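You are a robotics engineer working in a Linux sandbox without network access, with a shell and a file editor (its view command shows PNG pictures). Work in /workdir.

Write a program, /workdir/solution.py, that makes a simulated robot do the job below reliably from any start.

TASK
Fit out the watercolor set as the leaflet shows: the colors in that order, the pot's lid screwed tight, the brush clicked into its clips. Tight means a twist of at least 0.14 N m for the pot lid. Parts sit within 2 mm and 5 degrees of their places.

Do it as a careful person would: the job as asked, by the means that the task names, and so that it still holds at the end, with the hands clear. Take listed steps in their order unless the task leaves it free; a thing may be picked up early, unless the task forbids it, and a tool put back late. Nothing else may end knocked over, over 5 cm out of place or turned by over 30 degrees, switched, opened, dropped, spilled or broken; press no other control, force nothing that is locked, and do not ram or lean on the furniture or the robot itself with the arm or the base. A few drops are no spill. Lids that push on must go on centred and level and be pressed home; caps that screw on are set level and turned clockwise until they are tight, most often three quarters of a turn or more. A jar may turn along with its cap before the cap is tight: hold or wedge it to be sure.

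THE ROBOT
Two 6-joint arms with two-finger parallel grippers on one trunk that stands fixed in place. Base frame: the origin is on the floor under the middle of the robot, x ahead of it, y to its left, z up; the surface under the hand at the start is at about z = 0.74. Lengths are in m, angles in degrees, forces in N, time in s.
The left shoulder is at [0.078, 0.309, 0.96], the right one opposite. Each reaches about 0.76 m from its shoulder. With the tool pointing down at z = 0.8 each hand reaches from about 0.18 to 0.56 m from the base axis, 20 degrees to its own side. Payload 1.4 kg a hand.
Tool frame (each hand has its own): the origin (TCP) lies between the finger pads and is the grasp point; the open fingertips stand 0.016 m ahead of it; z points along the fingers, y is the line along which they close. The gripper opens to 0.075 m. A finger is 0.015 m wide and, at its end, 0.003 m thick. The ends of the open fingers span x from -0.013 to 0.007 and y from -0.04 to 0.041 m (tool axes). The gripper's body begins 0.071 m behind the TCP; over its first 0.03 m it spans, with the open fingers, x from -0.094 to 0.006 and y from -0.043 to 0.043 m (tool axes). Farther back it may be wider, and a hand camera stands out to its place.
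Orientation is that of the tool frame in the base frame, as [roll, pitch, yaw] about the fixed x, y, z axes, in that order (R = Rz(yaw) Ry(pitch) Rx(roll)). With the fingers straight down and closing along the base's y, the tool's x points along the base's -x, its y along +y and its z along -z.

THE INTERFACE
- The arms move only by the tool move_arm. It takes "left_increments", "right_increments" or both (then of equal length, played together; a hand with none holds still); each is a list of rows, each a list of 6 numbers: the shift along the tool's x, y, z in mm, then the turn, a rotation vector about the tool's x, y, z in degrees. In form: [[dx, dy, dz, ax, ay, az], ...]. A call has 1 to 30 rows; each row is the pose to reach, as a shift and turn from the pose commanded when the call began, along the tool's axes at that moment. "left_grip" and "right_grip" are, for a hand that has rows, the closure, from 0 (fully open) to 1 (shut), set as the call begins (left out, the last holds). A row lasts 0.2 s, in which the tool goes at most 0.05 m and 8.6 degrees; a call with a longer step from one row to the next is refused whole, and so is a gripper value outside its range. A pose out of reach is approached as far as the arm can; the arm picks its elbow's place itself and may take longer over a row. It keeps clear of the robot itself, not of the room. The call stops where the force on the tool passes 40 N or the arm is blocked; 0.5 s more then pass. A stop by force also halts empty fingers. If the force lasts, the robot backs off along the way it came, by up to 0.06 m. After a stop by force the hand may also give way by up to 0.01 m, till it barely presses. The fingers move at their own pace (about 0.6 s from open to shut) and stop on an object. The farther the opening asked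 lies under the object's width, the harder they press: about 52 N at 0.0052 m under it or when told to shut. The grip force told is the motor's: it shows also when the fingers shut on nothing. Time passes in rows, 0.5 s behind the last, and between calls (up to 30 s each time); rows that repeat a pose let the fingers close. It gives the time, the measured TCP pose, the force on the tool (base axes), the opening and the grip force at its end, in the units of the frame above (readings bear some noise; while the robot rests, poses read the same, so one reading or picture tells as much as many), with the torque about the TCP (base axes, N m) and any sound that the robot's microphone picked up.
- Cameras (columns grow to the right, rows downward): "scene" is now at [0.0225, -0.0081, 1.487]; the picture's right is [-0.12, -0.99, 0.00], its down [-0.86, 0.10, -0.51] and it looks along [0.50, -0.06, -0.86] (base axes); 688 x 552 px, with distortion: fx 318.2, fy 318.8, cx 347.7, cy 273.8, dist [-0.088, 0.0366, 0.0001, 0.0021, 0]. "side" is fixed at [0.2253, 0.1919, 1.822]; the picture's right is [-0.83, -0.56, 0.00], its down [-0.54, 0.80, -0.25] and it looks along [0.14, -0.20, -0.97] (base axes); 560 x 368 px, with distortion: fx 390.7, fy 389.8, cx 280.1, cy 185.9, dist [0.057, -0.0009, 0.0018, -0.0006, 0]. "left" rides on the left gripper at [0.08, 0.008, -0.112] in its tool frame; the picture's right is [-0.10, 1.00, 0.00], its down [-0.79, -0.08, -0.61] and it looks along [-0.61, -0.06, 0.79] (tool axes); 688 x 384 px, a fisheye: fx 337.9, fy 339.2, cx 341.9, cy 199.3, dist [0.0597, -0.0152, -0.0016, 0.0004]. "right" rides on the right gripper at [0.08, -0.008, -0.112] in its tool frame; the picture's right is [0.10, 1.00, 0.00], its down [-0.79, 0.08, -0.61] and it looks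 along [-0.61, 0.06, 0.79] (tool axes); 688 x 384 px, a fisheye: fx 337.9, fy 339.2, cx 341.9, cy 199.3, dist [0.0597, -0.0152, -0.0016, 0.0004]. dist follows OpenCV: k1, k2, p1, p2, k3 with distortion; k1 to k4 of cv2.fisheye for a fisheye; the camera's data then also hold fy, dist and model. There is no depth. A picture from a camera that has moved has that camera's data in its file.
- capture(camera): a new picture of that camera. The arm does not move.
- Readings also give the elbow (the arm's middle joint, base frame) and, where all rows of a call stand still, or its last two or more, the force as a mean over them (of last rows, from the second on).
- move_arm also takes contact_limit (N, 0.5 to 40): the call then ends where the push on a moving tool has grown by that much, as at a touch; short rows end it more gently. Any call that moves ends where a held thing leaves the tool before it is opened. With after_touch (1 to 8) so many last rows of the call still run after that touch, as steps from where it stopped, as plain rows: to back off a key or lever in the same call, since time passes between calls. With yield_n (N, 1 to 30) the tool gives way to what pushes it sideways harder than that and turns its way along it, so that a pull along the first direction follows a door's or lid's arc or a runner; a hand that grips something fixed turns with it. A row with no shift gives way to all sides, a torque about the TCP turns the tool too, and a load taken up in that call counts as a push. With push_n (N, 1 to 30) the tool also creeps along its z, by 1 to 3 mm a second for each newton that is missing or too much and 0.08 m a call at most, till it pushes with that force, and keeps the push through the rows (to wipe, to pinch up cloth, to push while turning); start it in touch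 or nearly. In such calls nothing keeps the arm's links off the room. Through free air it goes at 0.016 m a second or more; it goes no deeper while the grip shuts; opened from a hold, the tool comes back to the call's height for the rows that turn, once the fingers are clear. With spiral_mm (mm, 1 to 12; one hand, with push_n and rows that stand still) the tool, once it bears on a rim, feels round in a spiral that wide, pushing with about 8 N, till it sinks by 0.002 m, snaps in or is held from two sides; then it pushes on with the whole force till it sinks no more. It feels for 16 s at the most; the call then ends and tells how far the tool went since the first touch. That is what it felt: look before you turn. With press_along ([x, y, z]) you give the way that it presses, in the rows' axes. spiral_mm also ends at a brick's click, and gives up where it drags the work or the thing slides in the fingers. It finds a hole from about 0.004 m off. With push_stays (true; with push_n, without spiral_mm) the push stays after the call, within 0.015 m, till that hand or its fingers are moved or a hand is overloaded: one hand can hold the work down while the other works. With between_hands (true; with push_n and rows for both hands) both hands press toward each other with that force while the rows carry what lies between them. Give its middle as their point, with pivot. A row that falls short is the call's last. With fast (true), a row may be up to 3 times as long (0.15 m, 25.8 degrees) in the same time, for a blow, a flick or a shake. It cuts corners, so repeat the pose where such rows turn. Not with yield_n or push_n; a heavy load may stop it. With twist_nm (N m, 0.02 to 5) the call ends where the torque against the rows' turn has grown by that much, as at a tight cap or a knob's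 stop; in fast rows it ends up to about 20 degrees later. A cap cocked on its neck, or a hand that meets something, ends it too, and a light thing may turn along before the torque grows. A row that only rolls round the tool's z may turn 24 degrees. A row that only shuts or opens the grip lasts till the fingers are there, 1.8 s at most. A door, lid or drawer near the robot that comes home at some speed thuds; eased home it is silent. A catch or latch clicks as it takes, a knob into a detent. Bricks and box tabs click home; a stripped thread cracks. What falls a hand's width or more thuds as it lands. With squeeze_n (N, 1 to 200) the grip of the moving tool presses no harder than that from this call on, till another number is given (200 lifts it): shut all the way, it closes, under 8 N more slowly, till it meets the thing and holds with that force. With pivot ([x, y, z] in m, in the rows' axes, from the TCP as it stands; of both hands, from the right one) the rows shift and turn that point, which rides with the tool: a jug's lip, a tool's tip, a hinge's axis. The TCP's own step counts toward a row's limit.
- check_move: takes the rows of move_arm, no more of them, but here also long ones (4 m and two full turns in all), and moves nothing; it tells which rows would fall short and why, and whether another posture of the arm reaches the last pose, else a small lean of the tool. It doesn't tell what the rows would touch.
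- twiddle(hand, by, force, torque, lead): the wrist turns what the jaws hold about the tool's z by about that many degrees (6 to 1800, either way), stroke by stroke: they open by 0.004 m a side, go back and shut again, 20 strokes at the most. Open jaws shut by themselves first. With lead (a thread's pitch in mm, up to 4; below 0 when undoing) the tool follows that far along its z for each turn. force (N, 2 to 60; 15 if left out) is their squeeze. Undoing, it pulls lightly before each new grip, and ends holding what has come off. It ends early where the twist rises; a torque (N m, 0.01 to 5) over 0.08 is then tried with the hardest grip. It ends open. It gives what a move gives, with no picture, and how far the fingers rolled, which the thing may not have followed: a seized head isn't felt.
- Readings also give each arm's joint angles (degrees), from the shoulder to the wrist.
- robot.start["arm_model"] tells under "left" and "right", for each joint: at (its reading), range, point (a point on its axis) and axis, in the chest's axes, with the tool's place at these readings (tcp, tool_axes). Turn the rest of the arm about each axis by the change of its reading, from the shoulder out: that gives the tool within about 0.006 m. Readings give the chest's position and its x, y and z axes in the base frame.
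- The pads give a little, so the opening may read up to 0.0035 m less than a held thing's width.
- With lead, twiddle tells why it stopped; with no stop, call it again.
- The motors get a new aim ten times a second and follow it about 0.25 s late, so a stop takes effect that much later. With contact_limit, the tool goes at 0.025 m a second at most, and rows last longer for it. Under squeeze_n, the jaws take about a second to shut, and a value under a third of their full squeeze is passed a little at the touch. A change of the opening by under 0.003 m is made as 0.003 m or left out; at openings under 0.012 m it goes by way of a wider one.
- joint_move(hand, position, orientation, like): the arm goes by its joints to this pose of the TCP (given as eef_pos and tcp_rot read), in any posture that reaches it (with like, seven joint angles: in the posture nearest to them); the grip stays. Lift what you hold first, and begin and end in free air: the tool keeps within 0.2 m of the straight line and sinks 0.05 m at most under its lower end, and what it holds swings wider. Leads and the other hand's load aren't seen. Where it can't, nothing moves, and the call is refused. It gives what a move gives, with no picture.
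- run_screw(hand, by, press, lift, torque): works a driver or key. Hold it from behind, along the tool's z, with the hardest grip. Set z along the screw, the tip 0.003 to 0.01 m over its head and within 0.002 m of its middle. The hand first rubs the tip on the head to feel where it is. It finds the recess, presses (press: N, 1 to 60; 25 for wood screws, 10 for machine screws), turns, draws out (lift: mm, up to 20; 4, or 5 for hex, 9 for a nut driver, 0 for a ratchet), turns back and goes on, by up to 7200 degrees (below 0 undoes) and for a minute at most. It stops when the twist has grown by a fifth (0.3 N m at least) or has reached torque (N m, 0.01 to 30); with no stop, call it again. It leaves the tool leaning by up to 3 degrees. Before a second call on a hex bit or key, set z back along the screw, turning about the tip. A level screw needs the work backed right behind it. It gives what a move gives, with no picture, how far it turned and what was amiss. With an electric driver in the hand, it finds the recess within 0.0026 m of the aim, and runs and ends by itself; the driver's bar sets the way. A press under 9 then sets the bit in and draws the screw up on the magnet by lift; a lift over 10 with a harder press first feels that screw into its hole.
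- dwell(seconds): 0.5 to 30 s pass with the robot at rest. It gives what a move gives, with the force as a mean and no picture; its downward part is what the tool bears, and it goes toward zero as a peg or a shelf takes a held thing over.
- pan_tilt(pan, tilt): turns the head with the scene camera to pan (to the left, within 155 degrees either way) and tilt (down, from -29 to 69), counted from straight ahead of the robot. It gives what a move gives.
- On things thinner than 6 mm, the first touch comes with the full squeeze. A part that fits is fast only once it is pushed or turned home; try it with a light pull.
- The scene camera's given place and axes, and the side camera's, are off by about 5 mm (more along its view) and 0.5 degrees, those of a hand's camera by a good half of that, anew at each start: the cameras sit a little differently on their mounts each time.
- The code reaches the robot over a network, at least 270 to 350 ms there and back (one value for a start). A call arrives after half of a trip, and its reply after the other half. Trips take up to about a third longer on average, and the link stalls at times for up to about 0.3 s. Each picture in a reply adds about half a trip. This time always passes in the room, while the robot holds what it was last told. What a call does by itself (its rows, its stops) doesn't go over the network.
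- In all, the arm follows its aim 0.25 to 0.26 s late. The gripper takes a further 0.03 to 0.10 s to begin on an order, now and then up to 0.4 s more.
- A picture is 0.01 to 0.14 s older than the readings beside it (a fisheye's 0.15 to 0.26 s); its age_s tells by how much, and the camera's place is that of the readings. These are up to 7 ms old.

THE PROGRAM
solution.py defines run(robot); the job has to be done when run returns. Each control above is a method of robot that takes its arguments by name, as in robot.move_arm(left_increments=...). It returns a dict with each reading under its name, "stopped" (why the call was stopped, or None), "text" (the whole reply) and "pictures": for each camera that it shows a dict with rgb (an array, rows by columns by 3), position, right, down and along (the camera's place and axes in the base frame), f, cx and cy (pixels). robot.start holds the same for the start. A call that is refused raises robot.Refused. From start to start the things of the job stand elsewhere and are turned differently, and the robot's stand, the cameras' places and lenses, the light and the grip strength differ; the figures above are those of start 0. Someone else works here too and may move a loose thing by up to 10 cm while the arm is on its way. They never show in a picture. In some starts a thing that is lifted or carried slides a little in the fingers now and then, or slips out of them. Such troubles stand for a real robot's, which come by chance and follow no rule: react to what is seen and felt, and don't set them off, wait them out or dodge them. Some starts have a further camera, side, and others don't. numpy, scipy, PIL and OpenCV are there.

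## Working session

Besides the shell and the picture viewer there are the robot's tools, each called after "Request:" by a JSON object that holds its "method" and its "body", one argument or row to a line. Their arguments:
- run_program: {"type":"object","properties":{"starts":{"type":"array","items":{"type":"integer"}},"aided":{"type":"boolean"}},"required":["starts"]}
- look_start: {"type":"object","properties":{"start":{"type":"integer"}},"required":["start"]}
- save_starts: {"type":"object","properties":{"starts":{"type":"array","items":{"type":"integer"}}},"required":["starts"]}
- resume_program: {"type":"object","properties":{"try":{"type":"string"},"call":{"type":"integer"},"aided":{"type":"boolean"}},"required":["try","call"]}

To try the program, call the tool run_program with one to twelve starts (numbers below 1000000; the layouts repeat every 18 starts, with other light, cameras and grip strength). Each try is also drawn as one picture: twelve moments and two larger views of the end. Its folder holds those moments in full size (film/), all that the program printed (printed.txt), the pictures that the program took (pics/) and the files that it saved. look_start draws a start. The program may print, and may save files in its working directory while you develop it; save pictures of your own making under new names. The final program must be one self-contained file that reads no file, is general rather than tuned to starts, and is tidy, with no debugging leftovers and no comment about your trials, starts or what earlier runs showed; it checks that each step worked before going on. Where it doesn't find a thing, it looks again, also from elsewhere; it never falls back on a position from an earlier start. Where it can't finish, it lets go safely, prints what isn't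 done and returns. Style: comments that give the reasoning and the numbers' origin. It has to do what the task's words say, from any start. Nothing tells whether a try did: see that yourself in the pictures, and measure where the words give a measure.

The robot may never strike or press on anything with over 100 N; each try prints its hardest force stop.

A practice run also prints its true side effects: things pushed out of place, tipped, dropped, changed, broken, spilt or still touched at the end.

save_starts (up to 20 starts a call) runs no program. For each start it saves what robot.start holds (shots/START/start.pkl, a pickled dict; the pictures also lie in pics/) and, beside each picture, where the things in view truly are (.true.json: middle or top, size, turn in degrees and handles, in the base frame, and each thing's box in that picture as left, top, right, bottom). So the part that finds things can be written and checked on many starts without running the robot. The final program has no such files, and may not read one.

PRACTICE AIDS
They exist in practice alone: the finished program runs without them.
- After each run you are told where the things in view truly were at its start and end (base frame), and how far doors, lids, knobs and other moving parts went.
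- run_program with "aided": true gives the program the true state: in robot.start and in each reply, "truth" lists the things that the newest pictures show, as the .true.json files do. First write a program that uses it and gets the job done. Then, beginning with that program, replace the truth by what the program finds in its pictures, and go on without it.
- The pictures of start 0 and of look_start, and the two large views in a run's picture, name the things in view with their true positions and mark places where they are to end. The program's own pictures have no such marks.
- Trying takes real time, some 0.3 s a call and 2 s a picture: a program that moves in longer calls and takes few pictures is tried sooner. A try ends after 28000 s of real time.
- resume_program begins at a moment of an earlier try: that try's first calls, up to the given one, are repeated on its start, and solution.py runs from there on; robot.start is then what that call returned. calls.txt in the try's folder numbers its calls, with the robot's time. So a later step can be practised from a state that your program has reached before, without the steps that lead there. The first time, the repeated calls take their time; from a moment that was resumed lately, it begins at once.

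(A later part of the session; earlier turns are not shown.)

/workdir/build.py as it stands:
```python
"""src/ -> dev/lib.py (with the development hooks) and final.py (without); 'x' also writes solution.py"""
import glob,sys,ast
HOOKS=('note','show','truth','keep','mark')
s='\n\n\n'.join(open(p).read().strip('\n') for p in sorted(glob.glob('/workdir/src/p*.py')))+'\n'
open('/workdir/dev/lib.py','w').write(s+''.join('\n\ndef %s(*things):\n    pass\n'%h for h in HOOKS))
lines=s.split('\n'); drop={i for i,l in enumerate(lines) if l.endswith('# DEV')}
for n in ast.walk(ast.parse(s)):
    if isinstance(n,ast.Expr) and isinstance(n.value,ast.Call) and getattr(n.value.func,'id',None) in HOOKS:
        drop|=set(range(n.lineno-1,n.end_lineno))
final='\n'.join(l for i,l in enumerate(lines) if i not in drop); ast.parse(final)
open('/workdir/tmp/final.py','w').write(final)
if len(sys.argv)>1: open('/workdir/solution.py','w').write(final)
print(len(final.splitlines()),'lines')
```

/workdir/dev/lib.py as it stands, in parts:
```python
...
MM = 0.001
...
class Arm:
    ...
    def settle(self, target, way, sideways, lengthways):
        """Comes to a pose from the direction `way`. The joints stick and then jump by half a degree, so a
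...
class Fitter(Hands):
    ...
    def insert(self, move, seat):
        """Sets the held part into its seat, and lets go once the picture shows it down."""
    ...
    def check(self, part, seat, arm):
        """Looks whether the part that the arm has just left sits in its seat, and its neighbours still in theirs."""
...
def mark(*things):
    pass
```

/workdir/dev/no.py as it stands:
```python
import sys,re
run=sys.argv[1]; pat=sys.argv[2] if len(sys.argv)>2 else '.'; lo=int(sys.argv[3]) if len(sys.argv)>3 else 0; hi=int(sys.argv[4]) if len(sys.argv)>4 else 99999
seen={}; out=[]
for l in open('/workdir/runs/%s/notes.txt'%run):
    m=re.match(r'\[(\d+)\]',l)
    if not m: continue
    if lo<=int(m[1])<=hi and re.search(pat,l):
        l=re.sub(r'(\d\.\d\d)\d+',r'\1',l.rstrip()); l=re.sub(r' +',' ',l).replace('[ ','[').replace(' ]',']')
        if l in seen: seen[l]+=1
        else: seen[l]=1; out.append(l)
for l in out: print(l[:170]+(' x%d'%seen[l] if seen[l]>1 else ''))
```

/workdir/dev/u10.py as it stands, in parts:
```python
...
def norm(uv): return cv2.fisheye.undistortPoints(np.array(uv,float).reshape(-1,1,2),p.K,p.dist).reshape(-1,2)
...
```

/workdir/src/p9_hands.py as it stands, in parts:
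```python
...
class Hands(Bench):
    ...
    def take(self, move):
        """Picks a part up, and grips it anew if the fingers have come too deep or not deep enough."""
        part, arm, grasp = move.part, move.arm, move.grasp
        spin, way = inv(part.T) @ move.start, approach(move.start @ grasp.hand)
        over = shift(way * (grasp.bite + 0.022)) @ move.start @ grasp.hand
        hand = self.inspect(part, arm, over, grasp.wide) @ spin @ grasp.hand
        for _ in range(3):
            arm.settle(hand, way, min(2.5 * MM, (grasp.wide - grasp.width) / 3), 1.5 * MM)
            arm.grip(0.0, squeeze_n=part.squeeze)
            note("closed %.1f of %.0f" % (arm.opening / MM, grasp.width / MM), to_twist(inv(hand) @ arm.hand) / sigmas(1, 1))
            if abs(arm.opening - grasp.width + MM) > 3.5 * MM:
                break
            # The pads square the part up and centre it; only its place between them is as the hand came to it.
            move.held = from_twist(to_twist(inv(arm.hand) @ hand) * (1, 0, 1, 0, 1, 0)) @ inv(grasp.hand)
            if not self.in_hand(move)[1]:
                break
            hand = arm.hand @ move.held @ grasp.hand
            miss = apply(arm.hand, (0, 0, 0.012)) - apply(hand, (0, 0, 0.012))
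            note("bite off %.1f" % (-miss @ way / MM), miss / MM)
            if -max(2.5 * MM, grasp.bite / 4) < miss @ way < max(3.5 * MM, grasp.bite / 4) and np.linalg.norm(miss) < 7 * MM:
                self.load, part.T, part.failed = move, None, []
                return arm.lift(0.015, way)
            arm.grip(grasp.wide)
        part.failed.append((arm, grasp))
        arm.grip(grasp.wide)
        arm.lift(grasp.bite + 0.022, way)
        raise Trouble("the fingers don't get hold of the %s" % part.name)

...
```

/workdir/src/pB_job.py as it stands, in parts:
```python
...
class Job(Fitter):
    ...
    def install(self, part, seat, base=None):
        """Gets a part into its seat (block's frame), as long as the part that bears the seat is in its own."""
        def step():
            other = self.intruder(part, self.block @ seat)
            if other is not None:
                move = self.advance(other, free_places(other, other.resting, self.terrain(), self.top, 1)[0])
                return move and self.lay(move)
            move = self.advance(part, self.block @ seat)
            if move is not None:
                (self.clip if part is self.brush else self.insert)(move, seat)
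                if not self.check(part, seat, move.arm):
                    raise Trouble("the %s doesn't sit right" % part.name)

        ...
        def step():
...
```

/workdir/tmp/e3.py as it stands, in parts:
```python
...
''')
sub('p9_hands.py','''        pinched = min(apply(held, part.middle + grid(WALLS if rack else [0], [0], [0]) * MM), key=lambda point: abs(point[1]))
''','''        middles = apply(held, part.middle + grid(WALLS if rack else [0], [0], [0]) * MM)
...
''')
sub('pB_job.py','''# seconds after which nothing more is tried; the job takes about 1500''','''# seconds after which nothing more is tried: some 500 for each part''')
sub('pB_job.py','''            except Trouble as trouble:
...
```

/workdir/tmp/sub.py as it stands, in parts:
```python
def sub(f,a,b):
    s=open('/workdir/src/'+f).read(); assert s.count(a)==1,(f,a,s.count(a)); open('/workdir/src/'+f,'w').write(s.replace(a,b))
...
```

```bash
cd /workdir && cat src/pA_fit.py
```

```text
# ----------------------------------------------------------------------------
# Fitting the parts in
# ----------------------------------------------------------------------------

def slanted(part, side, tilt, across, height):
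    """A part's pose in its seat's frame with the corner on one side lowest, moved toward that side and
    lifted (mm). At full tilt (1) its far edges are 5 mm higher, which is the depth of the hollows."""
    half = part.corners[part.corners[:, 2] < MM, :2].max(0)
    side = unit(np.array(side)) if part.round else np.array(side)
    x, y = side * 2.5 * MM / half * tilt
    return shift(np.r_[side * across, height] * MM) @ about(np.r_[side * half, 0], from_twist(np.array([0, 0, 0, -y, x, 0])))


SLANTS = [(side, tilt) for tilt in (1, 0.7, 0.45, 0.2) for side in ((1, 1), (1, -1), (-1, 1), (-1, -1))]


def entry(part, tilt):
    """The way into a seat, as arguments for slanted. The seats leave under 1 mm a side and have no lead-in,
    and the arm can't be aimed so well. These ways catch about 4 mm either way."""
    if part.shape is LID:
        # The pot is so light that any rubbing on its rim drags it along. So the lid, tilted by 17 degrees,
        # stays 1.5 mm over the rim, hooks the neck with its low edge till the neck nests in it, and is levelled.
        tilt, low = 2.6 * tilt, 7 - 6.5 * tilt
        return (tilt, 6, 21), (tilt, 6, 12), (tilt, 6, low), (tilt, -3.5, low), (0, -3, 0), (0, -1, -2)
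    # A part comes down into a hollow corner first, slides on till the walls stop it, and is levelled there.
    # Along a rack the next cake is only 6 mm off.
    back = np.array([-3 if part.shape is CAKE else -4.5, -4.5])
    return ((tilt, back - 2, 21), (tilt, back - 2, 13), (tilt, back, 6), (tilt, back, -2.5), (tilt, 3.2, -3), (tilt, 8, -3),
            (0, 6, -3), (0, 2, -3))


def perches(part):
    """How a part may sit, in its seat's frame, if it isn't home: an edge on the rim, all on it, or upside down."""
    if part.shape is BRUSH:
        return [shift(6 * MM, 0, 0)]
    return ([slanted(part, side, 1, -2.5, 0) for side in ((1, 0), (-1, 0), (0, 1), (0, -1))]
            + [slanted(part, side, 0, 2.5, 4.6) for side, _ in SLANTS[:4]] + list(part.flips))


class Fitter(Hands):
    TWIST = 0.24        # N m over the wrist's own friction: 0.14 are asked, and a reading is good to 0.04

    def slant_costs(self, arm, part, hand, opening, S, terrain):
        """What each of the SLANTS into the seat S costs, for a hand that holds the part at `hand`.
        The terrain is too coarse for fingers between cakes, so their gap to those is reckoned here."""
        steep, back, _ = entry(part, 1)[2]
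        keys = ((back, 6), (back, 0), (1, 0))
        hands = S @ np.array([[slanted(part, side, steep * tilt, *key) for key in keys] for side, tilt in SLANTS]) @ hand
        costs = effort(arm, hands.reshape(-1, 4, 4), opening, terrain, 8 * MM).reshape(hands.shape[:2]).max(1)
        tips, gap = apply(hands, hand_points(opening, arm.side)[0]), np.full(len(SLANTS), 2.5 * MM)
        for T, solid in self.screens(part):
            if solid is CAKE.solids[0]:
                gap = np.minimum(gap, solid.distance(apply(inv(T), tips)).min((1, 2)))
        return np.minimum(costs, 99) + [12 * (1 - tilt) for _, tilt in SLANTS] + 1.5 * (2.5 - gap / MM)

    def fitting_costs(self, part, goal, terrain):
        """The cost of the best slant for each arm, grasp and symmetry. Round parts have room all round."""
        costs = efforts(self.arms, part, part.grasps, goal[None], terrain, True)[:, :, 0]
        for a, g, k in [] if part.round else np.argwhere(np.isfinite(costs)):
            hand = part.symmetries[k] @ part.grasps[g].hand
            costs[a, g, k] = self.slant_costs(self.arms[a], part, hand, part.grasps[g].width, goal, terrain).min()
        return costs

    def insert(self, move, seat):
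        """Sets the held part into its seat, and lets go once the picture shows it down."""
        part, arm, bias = move.part, move.arm, np.zeros(3)
        spin = part.spun_like(np.eye(4), inv(self.block @ seat) @ move.end)
        costs = self.slant_costs(arm, part, spin @ inv(move.held), move.grasp.width, self.block @ seat, self.terrain())
        note("costs", costs[:8])
        # A part on the rim of a hollow is 4.6 mm too high, the lid on the pot's rim 6 mm.
        rim, push = (6 * MM, -1) if part.shape is LID else (4.6 * MM, 1)
        for attempt in range(4):
            side, tilt = SLANTS[costs.argmin()]
            note("insert", side, tilt)
            hover, *way = [slanted(part, side, *key) @ spin for key in entry(part, tilt)]
            picture = self.carry(move, self.block @ seat @ hover, attempt > 0)
            S = self.block_under(move, picture) @ seat
            show("hover", picture, (BLOCK, S @ inv(seat), self.screens()))
            arm.glide(*[S @ shift(bias) @ T @ inv(move.held) for T in way], step=2.5 * MM)
            note("level", to_twist(inv(S @ spin) @ arm.hand @ move.held) / sigmas(1, 1), arm.reply[arm.name + "_force"])
            picture, _ = self.in_hand(move)
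            try:
                T = inv(self.block_under(move, picture) @ seat) @ arm.hand @ move.held
            except Trouble:
                # The block is light: a part that has gone in may have taken it along. The closer look will tell.
                return self.let_go(move)
            off = apply(T, part.middle) - part.middle
            note("set", off / MM, "tilt %.0f" % angle_between(T[:3, 2], UP))
            truth(self, part, seat)
            # A height that stays doubtful is left to the closer look.
            if off[2] < (0.72 + 0.08 * attempt) * rim and angle_between(T[:3, 2], UP) < 9:
                return self.let_go(move)
            arm.lift(0.02)
            # The arm would miss in the same way again, so the next try leans and aims against the miss.
            miss = np.clip(off[:2], -5 * MM, 5 * MM)
            bias[:2] -= 0.4 * miss
            costs += [2 * (other == side) + push * miss @ other / (4 * MM) for other, _ in SLANTS]
        raise Trouble("the %s doesn't go in" % part.name)

    def clip(self, move, seat):
        """Lays the brush in its clips and presses it till it snaps in. Nothing there sets it lengthwise, and it
        snaps only within 2 mm of its place, so it is pressed where the picture shows it within about 1 mm.
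        Where it doesn't snap even so, the picture is off, and it is tried a little to either side."""
        part, arm = move.part, move.arm
        spin = part.spun_like(np.eye(4), inv(self.block @ seat) @ move.end)
        S = self.block_under(move, self.carry(move, self.block @ raised(seat, 0.025) @ spin)) @ seat
        arm.snapped = False
        for along in np.array([0, 2.5, -2.5, 5, -5, 1, -1]) * MM:
            for attempt in range(6):
                hand = S @ shift(0, 0, along) @ spin @ inv(move.held)
                arm.settle(raised(hand, 8 * MM), UP, MM, 2 * MM)
                arm.glide(raised(hand, -2.5 * MM), step=2 * MM)
                picture, _ = self.in_hand(move)
                S = self.block_under(move, picture) @ seat
                between_clips = loosely(S @ spin, (1.5, 1.5, 10), (1.5, 1.5, 30))
                fit = part.fit(arm.hand @ move.held, [picture], between_clips, wobble=STEADY)
                off = apply(inv(S) @ fit.T, part.middle) - part.middle - (0, 0, along)
                note("in clips %.2f" % fit.merit, along / MM, off / MM, (arm.hand - hand)[:3, 3] / MM, arm.snapped)
                show("clips", picture, (BRUSH, fit.T), (BLOCK, S @ inv(seat), self.screens()))
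                truth(self, part, seat)
                if arm.snapped or np.linalg.norm(off[:2]) < 2.5 * MM and abs(off[2]) < (0.8 + 0.15 * attempt) * MM:
                    self.press_home(arm)
                    break
                arm.lift(0.012)
            truth(self, part, seat)
            if arm.snapped:
                self.clicked = True
                return self.let_go(move)
            arm.lift(0.012)
        raise Trouble("the brush doesn't click into its clips")

    @staticmethod
    def press_home(arm):
        """Bears down harder and harder, and once more after the snap. From 25 N on the handle slides in the fingers."""
        hand = arm.hand
        for force in (10, 15, 20, 24):
            snapped = arm.snapped
            arm.press([hand], force)
            note("press", force, arm.reply[arm.name + "_force"], arm.reply.get("heard"), (arm.hand - hand)[:3, 3] / MM)
            if snapped and force > 10:
                break
        arm.press([hand], 0)

    def judge(self, part, seat, pictures, benefit=0.03):
        """Notes where a part on the block is, and tells whether that is its seat. A free fit can bend to
        stray edges, so the seat is held against the likely wrong poses, each with the same play.
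        The seat has the benefit of the doubt by so much support."""
        S = self.block @ seat
        options = dict(screens=self.screens(part) + [(self.block, BLOCK.solids[0])], wobble=sigmas(0.4, 0.08))
        seated, *others = [part.held_to(S @ T, pictures, **options) for T in (np.eye(4), *perches(part))]
        wrong = max(others, key=lambda fit: fit.support)
        free = part.refine(np.array([wrong.T, seated.T, part.T]), pictures, **options)
        note("JUDGE", part.name, "seated %.2f/%.2f wrong %d %.2f free %.2f/%.2f" % (seated.merit, seated.support, others.index(wrong), wrong.support, free.merit, free.support),
             to_twist(inv(S) @ part.spun_like(free.T, S)) / sigmas(1, 1), to_twist(inv(S) @ seated.T) / sigmas(1, 1))
        for k, picture in enumerate(pictures):  # DEV
            show("judge%d" % k, picture, (part.shape, free.T, options["screens"]), (part.shape, S, options["screens"]))
        truth(self, part, seat)
        if (seated.merit + benefit > 0.43 and seated.support + benefit > max(wrong.support, free.support - 0.12, 0.48)
                and not part.mistaken(seated.T, pictures)):
            # The seat leaves it play sideways; what the fit has in height and tilt is noise.
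            play = to_twist(about(-seat[:3, 3], inv(self.block) @ seated.T @ inv(seat))) * (1, 1, 0, 0, 0, 1)
            part.seat = about(seat[:3, 3], from_twist(play)) @ seat
            part.T, part.last_seen = self.block @ part.seat, S[:3, 3]
        elif free.merit > 0.42:
            part.lies(part.spun_like(free.T, S), self.terrain(part))
        else:
            part.T = part.seat = None
        return part.seat is not None

    def set_by_block(self, picture):
        """The picture, with its camera's place taken from the block in it."""
        picture.T = self.block @ inv(self.sight(picture, self.screens())) @ picture.T
        return picture

    def two_views(self, arm, place, again=True):
        """Close pictures of a place (block's frame), slanting and from sides far apart, so that heights show."""
        if self.block_lost:
            self.find_block()
        terrain, spot = self.terrain(), apply(self.block, place)
        poses, q = self.viewpoints(arm, spot, terrain, (0.16, 0.185, 0.21, 0.25))
        if not len(poses):
            raise Trouble("the %s hand can't look at the block" % arm.name)
        sights = (poses @ arm.lens)[:, :3, 3] - spot
        travel = np.abs(q - arm.q).max(1)
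        costs = ((angle_between(sights, UP) - 40) / 15) ** 2 + np.linalg.norm(sights, axis=1) / 0.04 + travel
        pairs = costs[:, None] + costs + (np.maximum(65 - angle_between(sights[:, None], sights), 0) / 12) ** 2
        pictures = []
        for i in sorted(np.unravel_index(pairs.argmin(), pairs.shape), key=lambda i: travel[i]):
            self.travel(arm, poses[i], terrain, opening=0.075)
            try:
                pictures.append(self.set_by_block(arm.look()))
            except Trouble:
                if not again:
                    raise
                return self.two_views(arm, place, again=False)
        return pictures

    def check(self, part, seat, arm):
        """Looks whether the part that the arm has just left sits in its seat, and its neighbours still in theirs."""
        pictures = self.two_views(arm, apply(seat, part.middle))
        spot, seated = apply(self.block @ seat, part.middle), self.judge(part, seat, pictures)
        for other in self.parts:
            if other is not part and other.seat is not None and np.linalg.norm(other.centre - spot) < 0.03:
                # A lid hides much of its pot, but if it sits right, so does the pot.
                if other.shape is CAKE or other.shape is POT and not seated:
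                    self.judge(other, other.seat, pictures, 0.15 if other.shape is CAKE else 0.3)
        return seated

    # -- the lid

    def run_down(self, lid, force):
        """Turns the lid clockwise, stroke by stroke, by the 525 degrees of its thread and some to spare.
        It is pressed down meanwhile, for from 8 N on the pot stays put while the thread runs free."""
        terrain = self.terrain(lid)
        costs = efforts(self.arms, lid, TURNING_GRASPS, lid.T[None], terrain, False)[:, :, 0]
        sweeps = (150, 120, 100, 80, 60, 40, 30)
        # A stroke costs what its worst posture does, and the shorter the strokes, the more it takes of them.
        costs = np.array([np.max([np.roll(costs, -k, 2) for k in range(sweep // 10 + 1)], 0) + 300 / sweep
                          for sweep in sweeps])
        if np.isinf(costs.min()):
            raise Trouble("no hand can turn the lid")
        s, a, g, k = np.unravel_index(costs.argmin(), costs.shape)
        sweep, arm, grasp, seat = sweeps[s], self.arms[a], TURNING_GRASPS[g], lid.seat
        arc = rz(10 * k + np.arange(sweep, -1, -5)) @ grasp.hand
        note("run down", arm.name, sweep, "lean %.0f" % angle_between(grasp.hand[:3, 2], -UP), costs.min())
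        self.travel(arm, raised(lid.T @ arc[0], 0.034), self.terrain(), opening=grasp.wide)
        S = self.sight(arm.look(), self.screens()) @ seat
        for turned in range(0, 580, sweep):
            sunk = min(turned / 360 * PITCH, seat[2, 3] / MM - BLOCK_FLOOR - LID_DOWN)
            poses = raised(S, -sunk * MM) @ arc
            if turned:
                arm.swing(arm.joints_for(raised(poses[::-1], 0.018)))
            arm.settle(poses[0], UP, 3 * MM, 2.5 * MM)
            arm.grip(0.0, squeeze_n=40)
            holding = abs(arm.opening - grasp.width + MM) < 3.5 * MM
            if holding:
                arm.press(poses[:1], force)
                arm.press(poses, force)
                note("stroke", turned, arm.opening, arm.reply[arm.name + "_force"], arm.reply[arm.name + "_ft_torque"], to_twist(inv(poses[-1]) @ arm.hand) / sigmas(1, 1))
                arm.press(poses[-1:], 0)
            arm.grip(grasp.wide)
            arm.lift(0.018)
            if not holding:
                raise Trouble("the fingers don't get hold of the lid")
        pictures = self.two_views(arm, apply(seat, lid.middle))
        for height in (LID_DOWN, LID_SET):
            lid.T = self.block @ raised(seat, (BLOCK_FLOOR + height) * MM - seat[2, 3])
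            if self.judge(lid, inv(self.block) @ lid.T, pictures, 0.08):
                break

    def meeting(self, move, other):
        """A pose of the held pot, well over the table, in which the other hand can come to its foot along
        its axis and which leaves both arms the most room. Random poses are bred toward that."""
        low, high = np.array([(0.34, -0.15, 0.98, -180, 60, -180), (0.44, 0.15, 1.14, 180, 130, 180)])
        tries = self.chance.uniform(low, high, (60000, 6))
        for spread in (0.1, 0.05, 0.02, 0):
            poses = shifts(tries[:, :3]) @ rz(tries[:, 3]) @ ry(tries[:, 4]) @ rz(tries[:, 5])
            room = move.arm.kin.room(move.arm.joints_for(poses @ inv(move.held)))
            for back in (0, STANDOFF):
                room = np.minimum(room, other.kin.room(other.joints_for(poses @ shift(0, 0, -back)) * (1, 1, 1, 1, 1, 0)))
            best = np.argsort(-room)[:50]
            tries = np.repeat(tries[best], 200, 0)
            tries = np.clip(tries + self.chance.normal(size=tries.shape) * spread * (high - low), low, high)
        note("meeting", poses[best[0], :3, 3] / MM, poses[best[0], :3, 2], room[best[0]])
        if room[best[0]] < 5:
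            raise Trouble("the hands can't meet")
        return poses[best[0]]

    def tighten(self, move):
        """The pot turns in its recess long before the lid is tight. So one hand holds the lid in mid-air,
        and the other takes the pot by its foot, along its axis, and turns it with the wrist's roll alone."""
        arm = next(arm for arm in self.arms if arm is not move.arm)
        self.carry(move, self.meeting(move, arm))
        # On the pot's axis with a bite of 22 mm, rolled to the beginning of a stroke.
        hand = move.arm.hand @ move.held @ shift(0, 0, 6 * MM)
        hand = hand @ turn(2, -rad(80) - arm.joints_for(hand)[5] * arm.kin.sign[5])
        path = route(arm, hand @ shift(0, 0, -STANDOFF), self.unexplored())
        try:
            self.helper = arm
            arm.swing(path, opening=0.075)
            for _ in range(5):
                arm.glide(hand)
                idle = np.mean([self.roll(arm) for _ in range(5)][1:])
                arm.grip(0.0, squeeze_n=200)
                note("foot closed", arm.opening, move.arm.opening, "idle %.2f" % idle)
                if abs(arm.opening - 0.037) > 4 * MM:
                    raise Trouble("the fingers don't get hold of the pot")
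                twists = [0]
                for _ in range(48):
                    twists.append(self.roll(arm) - idle)
                    if np.mean(twists[-2:]) > self.TWIST:
                        self.tight = True
                        return
                arm.grip(0.07)
        finally:
            self.withdraw(arm)
        raise Trouble("the lid doesn't get tight")

    @staticmethod
    def roll(arm):
        """Rolls the wrist clockwise by a step so small that the twist grows by 0.3 N m at the most, even
        against the thread's end. Returns the twist."""
        aim = arm.aim + rad([0, 0, 0, 0, 0, 3]) * arm.kin.sign
        reply = arm.send([aim, aim])
        torque = -np.array(reply[arm.name + "_ft_torque"]) @ arm.hand[:3, 2]
        note("twist %.1f lag %.2f torque %.3f" % (np.degrees(arm.q[5]), np.degrees(arm.aim - arm.q)[5], torque), reply.get("heard"), reply[arm.name + "_force"], arm.opening)
        return torque
```

```bash
cd /workdir && cat src/p3b_grasps.py && python dev/no.py 041_start217 'bite|closed|TROUBLE|tighten|PLAN pot|PLAN jar|inspect (pot|jar)' | tail -50
```

```text
class Grasp:
    """A way to hold a part: the hand's pose in the part's frame, the width between the pads, how far
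    down the part they reach, how far the fingers open to each side to take it and to let go (all mm),
    and how much less it is liked than the best."""

    def __init__(self, hand, width, bite, slack, cost):
        self.hand, self.width, self.bite, self.cost = hand, width * MM, bite * MM, cost
        self.wide, self.loose = (width + 2 * np.array(slack)) * MM


def pinches(top, face, width, bite, slack=(7, 4), cost=0.0, short=0.0):
    """Grasps that close along the y of the frame `face` and reach bite under the point top of the part
    (mm), with the hand leaning about that y by any angle at which it clears a flat table. At the
    greatest lean the pads stay short of that point."""
    x, z = grid(np.arange(-30, 7.1, 0.5), np.arange(-16, 15.9, 0.45)).T
    pad = np.c_[x, 0 * x, z][x >= np.interp(-z, -FINGER[:, 0], FINGER[:, 1])]
    grasps = []
    for lean in (-30, -20, -10, 0, 8, 16, 24, 30, 36, 41, 45, 49, 52):
        R = ry(-lean) @ DOWN
        points = apply(R, pad)
        lowest = points[:, 2].min()
        middle = points[points[:, 2] < lowest + min(bite, 10), 0].mean() + short * (lean == 52)
        hand = shift(np.array(top) * MM) @ face @ shift(-middle * MM, 0, (-bite - lowest) * MM) @ R
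        grasps.append(Grasp(hand, width, bite, slack, cost))
    return grasps


def by_flank_or_foot(height):
    """Grasps for a pot that has fallen over."""
    flanks = [pinches((19 * side, 0, height), ry(90 * side), 38, 26, cost=1) for side in (-1, 1)]
    return flanks[0] + flanks[1] + pinches((0, 0, 0), ry(180), 38, 26, cost=2)


# The bites leave the fingertips about 2 mm over the rim of the hollow that the part goes into.
# Cakes in a rack are 6 mm apart, so fingers that go between them bite less and hardly open.
# The greatest lean also sets up a cake that lies on its side; there the gripper needs 2.5 mm more over the table.
CAKE_GRASPS = (pinches((0, 0, 14), rz(0), 30, 7.5, short=2.5) + pinches((0, 0, 14), rz(90), 19, 6.5, (7, 1), 2.5)
               + pinches((0, 0, 14), rz(90), 19, 6.5, (2, 1), 4)
               # A cake that has tipped over is taken by whichever face is on top.
               + [grasp for top, face, widths in (((9.5, 0, 7), ry(90), (30, 14)), ((-9.5, 0, 7), ry(-90), (30, 14)),
                                                  ((0, 15, 7), rz(90) @ ry(90), (19, 14)),
                                                  ((0, -15, 7), rz(90) @ ry(-90), (19, 14)), ((0, 0, 0), ry(180), (30, 19)))
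                  for width, spin in zip(widths, (0, 90)) for grasp in pinches(top, face @ rz(spin), width, 11, cost=4)])
# A rack is taken across its width, or from inside its end cells.
RACK_GRASPS = ([grasp for x in (0, -20, 20, -40, 40) for grasp in pinches((x, 0, 13), rz(0), 38, 6.5, cost=abs(x) / 15)]
               + pinches((0, 0, 13), rz(90), 53.4, 4.8, (6, 3), 3))
POT_GRASPS = pinches((0, 0, 46), rz(0), 38, 26, (9, 4)) + by_flank_or_foot(25)
LID_GRASPS = pinches((0, 0, 13), rz(0), 43, 10)
TURNING_GRASPS = pinches((0, 0, 13), rz(0), 43, 12, (9, 9))
JAR_TOP_GRASPS = pinches((0, 0, LID_DOWN + 13), rz(0), 43, 13)
JAR_GRASPS = JAR_TOP_GRASPS + by_flank_or_foot(18)
# The wrists can't bend far enough for the hands to face each other, so for tightening the lid's hand leans.
JAR_LEANING_GRASPS = [grasp for grasp in JAR_TOP_GRASPS if angle_between(grasp.hand[:3, 2], -UP) > 29]
DISH_GRASPS = pinches((0, 0, 19), rz(0), 48, 11)
# The brush is taken between its rests, which is also between the clips.
BRUSH_GRASPS = [grasp for side in (-1, 1) for grasp in pinches((5 * side, 0, 5), ry(90 * side), 10, 8.5)]
[661] closed 41.8 of 43 [2.2 -2. -3. 0.3 0.2 -0.1]
[662] bite off -3.5 [0. -0.5 3.5]
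[668] closed 41.8 of 43 [3. -0.7 -3.9 -0.1 0.4 0.]
[669] bite off -4.7 [-0. -0.5 4.7]
[676] closed 41.8 of 43 [2.5 -0.8 -3.5 -0.2 0.2 -0.1]
[677] bite off -4.1 [0.2 -0.7 4.1]
[682] TROUBLE the fingers don't get hold of the closed pot
[682] MARK closed pot real 2282 clock 1537.4
[682] PLAN closed pot right w 38 lean 38 38 cost 3.1 last
[688] inspect closed pot merit 0.74 0.91 [0.6 0.1 1. 0. 0. -0.] foot 753.3
[694] closed 36.0 of 38 [-1.4 0.7 1.1 0.2 0.1 0.4]
[695] bite off 1.8 [0.3 -1.4 -1.8]
[701] TRUE closed pot [-1.5 0.4 4.7] tilt 1 yaw 62.0 [0.75, 0.80]
[707] TRUE closed pot [-2.5 -0.7 5.7] tilt 2 yaw 63.0 [0.75, 0.80]
[713] TRUE closed pot [0.5 0.4 3.7] tilt 1 yaw 63.0 [0.75, 0.80]
[719] TRUE closed pot [-0.5 0.4 4.7] tilt 1 yaw 63.0 [0.75, 0.80]
[720] TROUBLE the closed pot doesn't go in
[728] PLAN closed pot right w 43 lean 24 24 cost 3.2 last
[732] inspect closed pot merit 0.78 0.74 [0.8 -1.3 -1. 0. -0. 0.] foot 739.4
[735] closed 41.7 of 43 [-1. 0.1 -0.2 0.1 -0.1 0.3]
[736] bite off -0.5 [0.7 0.5 0.5]
[742] TRUE closed pot [-3.5 0.3 5.7] tilt 1 yaw 74.0 [0.75, 0.80]
[748] TRUE closed pot [4.5 0.6 5.7] tilt 1 yaw 73.0 [0.75, 0.80]
[754] TRUE closed pot [-2.4 -2.7 5.7] tilt 1 yaw 74.0 [0.75, 0.80]
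[760] TRUE closed pot [4.5 0.6 5.7] tilt 1 yaw 74.0 [0.75, 0.80]
[761] TROUBLE the closed pot doesn't go in
[767] PLAN closed pot right w 43 lean 20 20 cost 3.8 last
[771] inspect closed pot merit 0.72 0.66 [-0.4 -0.1 -2.7 0. 0. 0.] foot 737.3
[774] closed 41.8 of 43 [-0.4 1. -0.7 -0.1 -0. -0.1]
[775] bite off -0.4 [0.1 -0.6 0.4]
[783] TRUE closed pot [0.5 -0.6 0.7] tilt 1 yaw 84.0 [0.75, 0.8]
[790] JUDGE closed pot seated 0.70/0.76 wrong 4 0.45 free 0.68/0.76 [0.1 0.6 -0.1 -0.2 0.2 0.] [0.1 0.7 -0.1 -0.1 0.1 -2.]
[790] TRUE closed pot [0.6 -1.6 0.7] tilt 0 yaw 87.0 [0.75, 0.79]
[790] MARK tighten real 2670 clock 1786.5
[794] inspect closed pot merit 0.69 0.76 [-1.4 0.2 0.3 0.1 -0.1 -0.] foot 752.5
[797] closed 42.0 of 43 [2.5 -0.4 1.9 0.1 0. 0.2]
[798] bite off 4.5 [-1.3 0.6 -4.5]
[803] closed 41.8 of 43 [2.5 -0.9 0.9 -0.1 0. -0.1]
[804] bite off 1.7 [-0.9 0.7 -1.7]
[817] foot closed 0.03 0.04 idle 0.01
[835] TRUE closed pot [0.5 -0.6 0.7] tilt 1 yaw -75.0 [0.75, 0.79]
[842] JUDGE closed pot seated 0.68/0.76 wrong 4 0.49 free 0.67/0.76 [-0.3 1.8 0.1 0.3 -0.1 -0.] [-0.2 1.6 0.2 0.2 -0. -2.]
[842] TRUE closed pot [0.5 -0.6 0.7] tilt 0 yaw -75.0 [0.75, 0.79]
[842] MARK closed pot real 2805 clock 1887.8
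[849] closed 46.6 of 48 [0.7 1.5 0.9 -0.4 0. 0.]
[850] bite off 1.1 [-0.3 -1.3 -1.1]
[871] closed 8.8 of 10 [0.3 -1.4 -0.6 0.1 0. 0.1]
[872] bite off -0.5 [0.3 -0.5 0.5]
[900] JUDGE closed pot seated 0.73/0.80 wrong 5 0.72 free 0.74/0.81 [0. 0.4 -0.6 0.3 0.3 0.] [0. -0.2 -0.2 -0. 0.1 -2.]
[900] TRUE closed pot [0.8 -2.1 0.5] tilt 0 yaw -75.0 [0.75, 0.79]
```

```bash
cd /workdir && cat src/p4b_parts.py
```

```text
# ----------------------------------------------------------------------------
# The loose parts
# ----------------------------------------------------------------------------

# Tones over those of the table's green, as the hand cameras show them. Gloss makes a cake paler and
# shade makes it deeper, so each cake has the two ends of its range.
WARM = {"yellow": (0.34, 0.6, 0.38, 0.4, 2.3, -0.4), "orange": (0.83, 0.55, 0.0, 0.95, 1.85, -0.8),
        "red": (0.9, -0.16, 0.1, 1.9, -0.13, -0.8), "pink": (0.75, -0.42, 0.34, 1.0, -0.57, 0.13)}
COOL = {"purple": (0.5, -0.73, -0.05, 0.83, -1.22, -0.42), "blue": (0.01, -0.6, 0.03, -0.53, -1.0, -0.46),
        "green": (-0.2, 0.16, 0.0, -1.05, 0.8, -1.1), "brown": (0.48, 0.02, -0.2, 0.7, 0.4, -0.75)}
GREY, BLACK, PALE_BLUE = (0.19, -0.14, 0.0), (0.2, -0.18, -0.75), (0.01, -0.22, 0.0)
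TEAL, BOARD, BEECH = (-0.5, -0.11, -0.5), (0.44, 0.13, -0.05), (0.35, 0.17, 0.28)
WHITE = (0.19, -0.14, 0.4)


def tone_match(found, tone, shade=0.7):
    """1 where the tones found are the tone asked for, or in its range, falling to 0. Strong colours
    vary more, and so do those in shadow, which darkens by about `shade`."""
    pale, deep = np.asarray(tone)[..., :3], np.asarray(tone)[..., -3:]
    share = ((found - pale) * (deep - pale))[..., :2].sum(-1) / (((deep - pale)[..., :2] ** 2).sum(-1) + 1e-9)
    red, yellow, light = np.moveaxis(found - pale - np.clip(share, 0, 1)[..., None] * (deep - pale), -1, 0)
    spread = 0.075 ** 2 + ((pale[..., :2] - GREY[:2]) ** 2).sum(-1) / 16 + (0.08 * np.minimum(light, 0)) ** 2
    return np.exp(-0.5 * ((red ** 2 + yellow ** 2) / spread + (light / np.where(light < 0, shade, 0.45)) ** 2))


def coat(tone, r, z, half=None):
    """Spots of a tone round a wall at the height z, or over a face there if r is negative (mm)."""
    points, out = Shape.ring(r if half else abs(r), half, 7)
    normals = out if r >= 0 else 0 * out + UP * (1 if z > 0 else -1)
    return np.hstack([(points + UP * z) * MM, normals, np.resize(tone, (len(points), 6))])


def leaning(*tilts):
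    return np.array([rz(way) @ rx(tilt) @ rz(-way) for tilt in tilts for way in range(0, 360, 45)])


def spun(poses, step, turn_deg=360):
    """The poses, turned about the vertical in steps."""
    return (rz(np.arange(0, turn_deg, step))[:, None] @ poses).reshape(-1, 4, 4)


FLAT, NO_POSES = np.eye(4)[None], np.zeros((0, 4, 4))


class Part:
    """A loose thing. T is its pose, or None while it isn't known. paint lists spots with their normals
    and tones, its own colour first. lying lists the ways it may lie, each as poses and their odds."""

    def __init__(self, name, shape, paint, lying, grasps, spin_deg, squeeze=30):
        self.name, self.shape, self.paint, self.lying = name, shape, np.vstack(paint), lying
        self.grasps, self.symmetries, self.squeeze = grasps, rz(np.arange(0, 360, spin_deg)), squeeze
        self.resting = np.concatenate([poses for poses, _ in lying if np.abs(poses[0, 2, :3]).max() > 0.999])
        self.corners = np.vstack([solid.corners for solid in shape.solids])
        self.middle = (self.corners.min(0) + self.corners.max(0)) / 2
        self.radius = np.linalg.norm(self.corners - self.middle, axis=1).max()
        self.round = spin_deg < 180
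        self.rivals = []            # parts that differ from it in colour alone
        self.flips = about(self.middle, rx([180])) if shape is POT else NO_POSES    # turns that keep its outline
        self.T = None
        self.last_seen = None       # where it was when it was last seen or held
        self.missed_at = []         # where it was looked for in vain
        self.setbacks = 0           # how often handling it has gone wrong
        self.failed = []            # the arms and grasps that didn't get hold of it where it lies
        self.stops = 0              # how often it has been set down on the way
        self.seat = None            # its pose in the block's frame, once it is in its place

    @property
    def centre(self):
        return apply(self.T, self.middle)

    def colouring(self, poses, picture):
        """For each of many poses, how well the picture has the part's colours where they belong."""
        seen = inv(picture.T) @ poses
        points, normals, tone = self.paint[:, :3], self.paint[:, 3:6], self.paint[:, 6:]
        facing = np.clip((unit(inv(seen)[:, None, :3, 3] - points) * normals).sum(-1), 0, 1)
        pixels = picture.pixels(apply(seen, points))
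        facing = facing * picture.shows(pixels) * sample(picture.open_view, pixels)
        # What lies right under the hand is in its shadow, up to seven times darker.
        shade = np.interp(np.linalg.norm(seen[:, None, :3, 3], axis=-1), (0.18, 0.25), (2.0, 0.7))
        match, own = tone_match(picture.tones_at(pixels), tone, shade), (tone == tone[0]).all(1)
        overall, own = [(weight * match).sum(-1) / (weight.sum(-1) + 0.3) for weight in (facing, facing * own)]
        return np.sqrt(overall * np.maximum(own, 0.25 * self.face_down(poses)))

    def face_down(self, T):
        """Whether this is a cake that shows only its pan, and a strip of its colour in deep shadow."""
        return (self.shape is CAKE) & (T[..., 2, 2] < -0.8)

    def fit(self, T, pictures, prior=None, **options):
        """A Fit, with its merit by edges and colours: about 0.6 and more if the part is there."""
        fit = Fit(self.shape, T, pictures, prior or loosely(T, 10, 20), **options)
        fit.merit = np.sqrt(fit.support * np.mean([self.colouring(fit.T[None], picture) for picture in pictures]))
        return fit

    def mistaken(self, T, pictures):
        """Whether the colours at a pose are rather those of another part."""
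        colours = [sum(part.colouring(T[None], picture)[0] for picture in pictures) for part in [self, *self.rivals]]
        return colours[0] < max(colours) and not self.face_down(T)

    def score(self, poses, pictures):
        return sum(self.colouring(poses, picture) + 2 * likeness(self.shape, poses, picture, 1.5, 3) for picture in pictures)

    def refine(self, poses, pictures, **options):
        """The best fit near any of the poses. Those that score best are shaken up, less each round,
        and the best of all is fitted."""
        size = np.r_[np.maximum(np.ptp(self.corners, axis=0) / 6, 3 * MM), rad([4, 4, 4])]
        chance = np.random.default_rng(0)
        for scale in (1, 0.7, 0.45, 0.25):
            tries = np.resize(poses, (max(400, 3 * len(poses)), 4, 4))
            shakes = from_twist(chance.normal(size=(len(tries), 6)) * size * scale)
            poses = np.concatenate([poses, tries @ about(self.middle, shakes)])
            poses = poses[np.argsort(-self.score(poses, pictures[:3]))[:25]]
        return self.fit(poses[0], pictures, radii=(5, 4, 3, 2, 2), **options)

    def search(self, spot, pictures, ground, **options):
        """The best fit of the part in any way that it may lie near a spot."""
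        levels = np.unique(ground.under(spot + grid(*[(-self.radius, 0, self.radius)] * 2, [0]), 0).round(3))
        levels = levels[levels < TABLE + 0.04] if levels[0] < TABLE + 0.04 else np.array([TABLE])
        levels = np.r_[levels, TABLE + RESTS_TOP * MM] if self.shape is BRUSH else levels
        best = None
        for poses, odds in self.lying:
            if best is not None and best.merit > 0.8 * odds:
                break
            poses = poses @ shift(-self.middle)
            poses = shifts(spot * (1, 1, 0) - apply(poses, self.corners)[..., 2].min(1)[:, None] * UP) @ poses
            fit = self.refine((shifts(levels[:, None] * UP)[:, None] @ poses).reshape(-1, 4, 4), pictures, **options)
            fit.merit *= odds
            best = fit if best is None or fit.merit > best.merit else best
        return best

    def fit_within(self, T, frame, doubt, pictures, **options):
        """A fit near T, which is in doubt by so much along and about the axes of a frame."""
        carried = adjoint(inv(frame) @ T)
        return self.fit(T, pictures, (T, carried.T @ np.diag(doubt ** -2.0) @ carried), radii=(4, 3, 2, 2), **options)

    def held_to(self, T, pictures, **options):
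        """The best fit within the play that a hollow leaves round T."""
        steps = np.linspace(-1.5, 1.5, 5) * MM
        poses = (shifts(grid(steps, steps, [0]))[:, None] @ about(T[:3, 3], rz([-2, 0, 2])) @ T).reshape(-1, 4, 4)
        T = poses[self.score(poses, pictures).argmax()]
        return self.fit_within(T, shift(T[:3, 3]), sigmas((0.8, 0.8, 0.4), (0.3, 0.3, 1.5)), pictures, **options)

    def levelled(self, fit, pictures, ground, **options):
        """The fit, or one with the part flat if that is about as good: a small part's tilt shows poorly,
        and on even ground it can hardly have any."""
        flat = self.flat(fit.T)
        poses = shifts(grid(*[np.arange(-3, 3.1, 1.5) * MM] * 3)) @ flat
        T = poses[self.score(poses, pictures[:3]).argmax()]
        level = self.fit_within(T, shift(apply(T, self.middle)), sigmas(5, (0.1, 0.1, 5)), pictures, **options)
        even = np.ptp(ground.under(apply(flat, footprint(self)), 3 * MM)) < MM
        return level if level.support > fit.support - (0.15 if even else 0.05) else fit

    def between_pads(self, hand, held, picture):
        """The fit of the part that a hand held at `held`. The pads keep it square, but it may slide and
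        swing between them. One picture tells that poorly, so it counts only where it fits far better."""
        best = self.fit_within(hand @ held, hand, sigmas((1, 0.4, 1), 0.5), [picture], wobble=STEADY)
        x, z = grid(*[np.arange(-6, 6.1, 1.0) * MM] * 2).T
        for most, enough, margin in ((0, 0.72, 0.07), (12, 0.55, 0.15), (32, 0.38, 0.22)):
            swings = np.arange(-most, most + 1, 4)
            if best.support < enough:
                slips = shifts(np.c_[x, 0 * x, z])[:, None] @ about((0, 0, 0.012), ry(swings))
                poses = hand @ slips.reshape(-1, 4, 4) @ held
                odds = self.score(poses, [picture]) - np.repeat(x * x + z * z, len(swings)) / (20 * MM) ** 2
                fit = self.fit_within(poses[odds.argmax()], hand, sigmas((1, 0.4, 1), (0.5, 2 if most else 0.5, 0.5)),
                                      [picture], wobble=STEADY)
                best = fit if fit.support > best.support + margin and fit.merit > 0.9 * best.merit else best
        # Worst told is the depth: blur alone makes a part look 5 mm nearer or farther.
        before, after = apply(hand @ held, self.middle), apply(best.T, self.middle)
        sight = unit(after - picture.T[:3, 3])
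        best.T = shift(0.85 * sight * ((before - after) @ sight)) @ best.T
        return best

    def spun_like(self, T, other):
        """Of the poses that look like T, the one that is spun most like the other."""
        R = inv(T) @ other
        spin = np.degrees(np.arctan2(R[1, 0] - R[0, 1], R[0, 0] + R[1, 1]))
        return T @ rz(spin if self.round else 180 * round(spin / 180))

    def flat(self, T):
        """The pose tipped onto the nearest face. A round part on its side is spun till its y is level."""
        if self.round and abs(T[2, 2]) < 0.7:
            T = T @ rz(np.degrees(np.arctan2(T[2, 1], T[2, 0])))
        k = np.abs(T[2, :3]).argmax()
        return about(apply(T, self.middle), aligning(T[:3, k] * np.sign(T[2, k]), UP)) @ T

    def squared(self, T):
        """A fitted pose without its noise: a tilt that moves no corner by more than 1.5 mm is taken out."""
        flat = self.flat(T)
        T = self.spun_like(T, flat)
        return flat if np.abs(apply(flat, self.corners) - apply(T, self.corners))[:, 2].max() < 1.5 * MM else T

    def missed(self):
        """Notes that the part can't be had where it was thought to be."""
        self.missed_at.append(self.centre)
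        self.T = self.seat = None

    def lies(self, T, ground):
        """Notes where the part is. A fit may be a few millimetres low, but the part isn't in the table."""
        T = self.squared(T)
        corners = apply(T, self.corners)
        floor = min(ground.under(corners, 0).min(), TABLE + BLOCK_FLOOR * MM)
        self.T, self.seat = raised(T, max(floor - corners[:, 2].min(), 0)), None
        self.last_seen = self.centre


POT_LYING = [(FLAT, 1), (spun(rx(90), 10), 1), (leaning(15), 1), (rx([180]), 0.8)]


def make_rack():
    return Part("rack", RACK, [coat(GREY, r, 12, (52, 18)) for r in (-2, -12)],
                [(spun(FLAT, 10, 180), 1), (spun(leaning(13), 10, 180), 1)], RACK_GRASPS, 180)


def make_cake(colour, tone):
    half = (9.2, 14.6)
    paint = [coat(tone, -3, 13.3, half), coat(tone, -7, 13.3, half), coat(tone, 0, 10.8, half),
             coat(GREY, 0, 4, half), coat(WHITE, -4, 0, half)]
    lying = [(spun(FLAT, 12, 180), 1), (spun(leaning(17), 15, 180), 1), (spun(leaning(33), 15, 180), 1),
             (spun(ry(90), 12), 1), (spun(rx(90), 12), 0.9), (spun(rx(180), 12, 180), 0.85)]
    return Part(colour + " cake", CAKE, paint, lying, CAKE_GRASPS, 180)


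def make_pot():
    paint = [coat(PALE_BLUE, r, z) for r, z in ((19, 6), (19, 18), (19, 30), (-15, 45), (-8, 45), (-12, 0))]
    return Part("pot", POT, paint, POT_LYING, POT_GRASPS, 10)


def make_lid():
    paint = [coat(BLACK, r, z) for r, z in ((21.5, 6), (-18, 12), (-8, 12), (-18, 0))]
    return Part("lid", LID, paint, [(FLAT, 1), (leaning(15), 1)], LID_GRASPS, 10, 45)


def make_jar():
    paint = [coat(BLACK, r, LID_DOWN + z) for r, z in ((21.5, 6), (-18, 12), (-8, 12))]
    paint += [coat(PALE_BLUE, r, z) for r, z in ((19, 8), (19, 18), (-12, 0))]
    return Part("closed pot", JAR, paint, POT_LYING, JAR_GRASPS, 10, 200)


def make_dish():
    paint = [coat(GREY, r, z) for r, z in ((22, 9), (-20, 16), (-8, 10))]
    return Part("dish", DISH, paint, [(FLAT, 1), (leaning(15), 1)], DISH_GRASPS, 10)


def make_brush():
    paint = [coat(TEAL, 4, z) for z in range(-45, 46, 10)] + [coat(GREY, 3, z) for z in (55, 63)]
    return Part("brush", BRUSH, paint, [(spun(rx(90), 5), 1)], BRUSH_GRASPS, 10, 200)


def table_green(pictures):
    """The table's tones in one camera's pictures: the greenest large share of what they show."""
    spots = grid(np.arange(0.25, 0.65, 0.01), np.arange(-0.4, 0.4, 0.01), [TABLE])
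    found = np.vstack([tones(sample(p.smooth, p.project(spots[p.worth(spots) > 0.3]))) for p in pictures])
    return np.median(found[found[:, 0] < np.percentile(found[:, 0], 30)], 0)


def plan_view(pictures, level):
    """The tones of the terrain's cells, from the pictures that show each best; NaN where none does."""
    spots = grid(Terrain.XS, Terrain.YS, [level])
    total, weights = np.zeros((len(spots), 3)), np.zeros(len(spots))
    for picture in pictures:
        near = np.flatnonzero(np.linalg.norm(spots - picture.T[:3, 3], axis=1) < 0.5)
        weight = picture.worth(spots[near]) ** 4
        total[near] += weight[:, None] * picture.tones_at(picture.project(spots[near]))
        weights[near] += weight
    return (total / np.where(weights > 0.15 ** 4, weights, np.nan)[:, None]).reshape(len(Terrain.XS), -1, 3)


def peaks(image, width, count):
    """The spots on the table where an image over the terrain's cells, blurred by width, is strongest."""
    image = cv2.GaussianBlur(np.nan_to_num(image).astype(np.float32), (0, 0), width / Terrain.CELL)
    i, j = np.nonzero((image == cv2.dilate(image, np.ones((13, 13), np.uint8))) & (image > 0.03))
    best = np.argsort(-image[i, j])[:count]
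    return np.c_[Terrain.XS[i[best]], Terrain.YS[j[best]], 0 * best + TABLE]


def opened(mask, size):
    """The mask without whatever is narrower than size."""
    disc = cv2.getStructuringElement(cv2.MORPH_ELLIPSE, (int(size / Terrain.CELL) | 1,) * 2)
    return cv2.morphologyEx(mask.astype(np.uint8), cv2.MORPH_OPEN, disc)


def table_top(plan):
    """The cells of the table's top, which is convex."""
    green = opened(tone_match(plan * (1, 1, 0.3), np.zeros(3)) > 0.7, 24 * MM)
    _, patches, stats, _ = cv2.connectedComponentsWithStats(green)
    large = np.isin(patches, 1 + np.flatnonzero(stats[1:, cv2.CC_STAT_AREA] * Terrain.CELL ** 2 > 0.005))
    return cv2.fillConvexPoly(np.zeros_like(green), cv2.convexHull(cv2.findNonZero(large.astype(np.uint8))), 1) > 0


def boards_in(plan, free):
    """The brown boards, 8 mm thick, that lie on the free cells."""
    brown = opened(free & (tone_match(plan * (1, 1, 0.3), BOARD) > 0.5), 26 * MM)
    _, patches, stats, _ = cv2.connectedComponentsWithStats(brown)
    boards = []
    for k in 1 + np.flatnonzero(stats[1:, cv2.CC_STAT_AREA] * Terrain.CELL ** 2 > 0.012):
        (j, i), size, angle = cv2.minAreaRect(cv2.findNonZero((patches == k).astype(np.uint8)))
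        T = shift(Terrain.XS[0] + i * Terrain.CELL, Terrain.YS[0] + j * Terrain.CELL, TABLE) @ rz(-angle)
        y, x = (np.array(size) + 1.5) * Terrain.CELL / MM / 2
        boards.append((T, [box((-x, x), (-y, y), (0, 8))]))
    return boards


def locate(parts, pictures, ground, free):
    """Looks on the free cells for those of the parts whose place isn't known: first where their colours
    show, then at anything unexplained, and last on top of the other parts."""
    if not pictures:
        return
    plan = np.where(free[..., None], plan_view(pictures, TABLE + 0.017), np.nan)
    # The brown cake has the boards' colour, so wood explains a cell only where there is wood.
    green, *woods = [tone_match(plan * (1, 1, 0.6), tone) for tone in (np.zeros(3), BOARD, BEECH)]
    odd = 1 - np.maximum(green, np.max(woods, 0) * (ground.grown_by(8 * MM) > TABLE + 4 * MM))
    trust = {part: 0 for part in parts if part.T is None}
    for by_colour, on_others, doubtful in ((True, False, 0), (False, False, 0.53), (True, True, 0)):
        for part in [part for part in trust if trust[part] <= doubtful]:
            known = [other for other in parts if other.T is not None and other is not part]
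            taken = Terrain()
            for other in [] if on_others else known:
                taken.add(other.T, other.shape.solids)
            signs = odd * (taken.grown_by(8 * MM) < TABLE + MM) * (tone_match(plan, part.paint[0, 6:]) if by_colour else 1)
            for spot in peaks(signs, min(part.radius / 3, 10 * MM), 5):
                worth = np.array([picture.worth(spot[None] + 0.015 * UP)[0] for picture in pictures])
                views = [pictures[i] for i in np.argsort(-worth)[:5] if worth[i] >= 0.25 * worth.max()]
                fit = part.search(spot, views, ground, wobble=sigmas(1.5, 0.3))
                fit = part.levelled(fit, views, ground, wobble=sigmas(1.5, 0.3))
                centre = apply(fit.T, part.middle)
                if fit.merit < 0.45 or part.mistaken(fit.T, views) or apply(fit.T, part.corners)[:, 2].min() < TABLE - 0.01:
                    continue
                if any(other.shape.solids[0].distance(apply(inv(other.T), centre)) < 0 for other in known):
                    continue
                # A spot that shows poorly, or where a closer look has failed to show the part, is tried last.
                misses = sum(np.linalg.norm(centre - place) < 0.02 for place in part.missed_at)
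                odds = fit.merit * min(worth.sum(), 1) ** 0.3 * 0.75 ** misses
                if odds > trust[part]:
                    trust[part] = odds
                    part.lies(fit.T, ground)
                if odds > 0.66:
                    break
            note("locate", part.name, trust[part], None if part.T is None else part.centre / MM)
```

```bash
cd /workdir && python - <<'E'
import sys
sys.path.insert(0,'tmp')
from sub import *
sub('p9_hands.py','''        for _ in range(3):
            arm.settle(hand, way, min(2.5''','''        # At full stretch the arm stays short of its aim, so each new grip may miss by a greater share of the bite.
        for leeway in grasp.bite * np.array([0.25, 0.3, 0.35]):
            arm.settle(hand, way, min(2.5''')
sub('p9_hands.py','''if -max(2.5 * MM, grasp.bite / 4) < miss @ way < max(3.5 * MM, grasp.bite / 4) and np.linalg.norm(miss) < 7 * MM:''',
'''if -max(2.5 * MM, leeway) < miss @ way < max(3.5 * MM, leeway) and np.linalg.norm(miss) < 7 * MM:''')
sub('pB_job.py','''        def step():
            if self.install(jar, seat):
                mark(self, "tighten")''','''        def step():
            if jar.failed and jar.seat is None and jar.T is not None:
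                # Fingers that didn't get hold of it have most likely left it in its seat.
                self.check(jar, seat, jar.failed[-1][0])
            if self.install(jar, seat):
                mark(self, "tighten")''')
E
python build.py && python dev/lint.py && (OMP_NUM_THREADS=1 timeout 550 python dev/smoke.py runs/023_start0/ck_0493.pkl | tail -1); grep -n "failed" src/*.py
```

```text
2644 lines
named once: []
attributes never read: set()
long: []
[] 12.951038837432861
src/p4b_parts.py:63:        self.failed = []            # the arms and grasps that didn't get hold of it where it lies
src/p4b_parts.py:329:                # A spot that shows poorly, or where a closer look has failed to show the part, is tried last.
src/p7b_plan.py:64:    # Each setback shuffles the costs more, so that what has failed isn't tried over and over.
src/p7b_plan.py:68:    taking[:, :, 0] += [[[3 * part.failed.count((arm, grasp))] for grasp in grasps] for arm in arms]
src/p9_hands.py:73:                self.load, part.T, part.failed = move, None, []
src/p9_hands.py:76:        part.failed.append((arm, grasp))
src/pB_job.py:104:            if jar.failed and jar.seat is None and jar.T is not None:
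src/pB_job.py:106:                self.check(jar, seat, jar.failed[-1][0])
```

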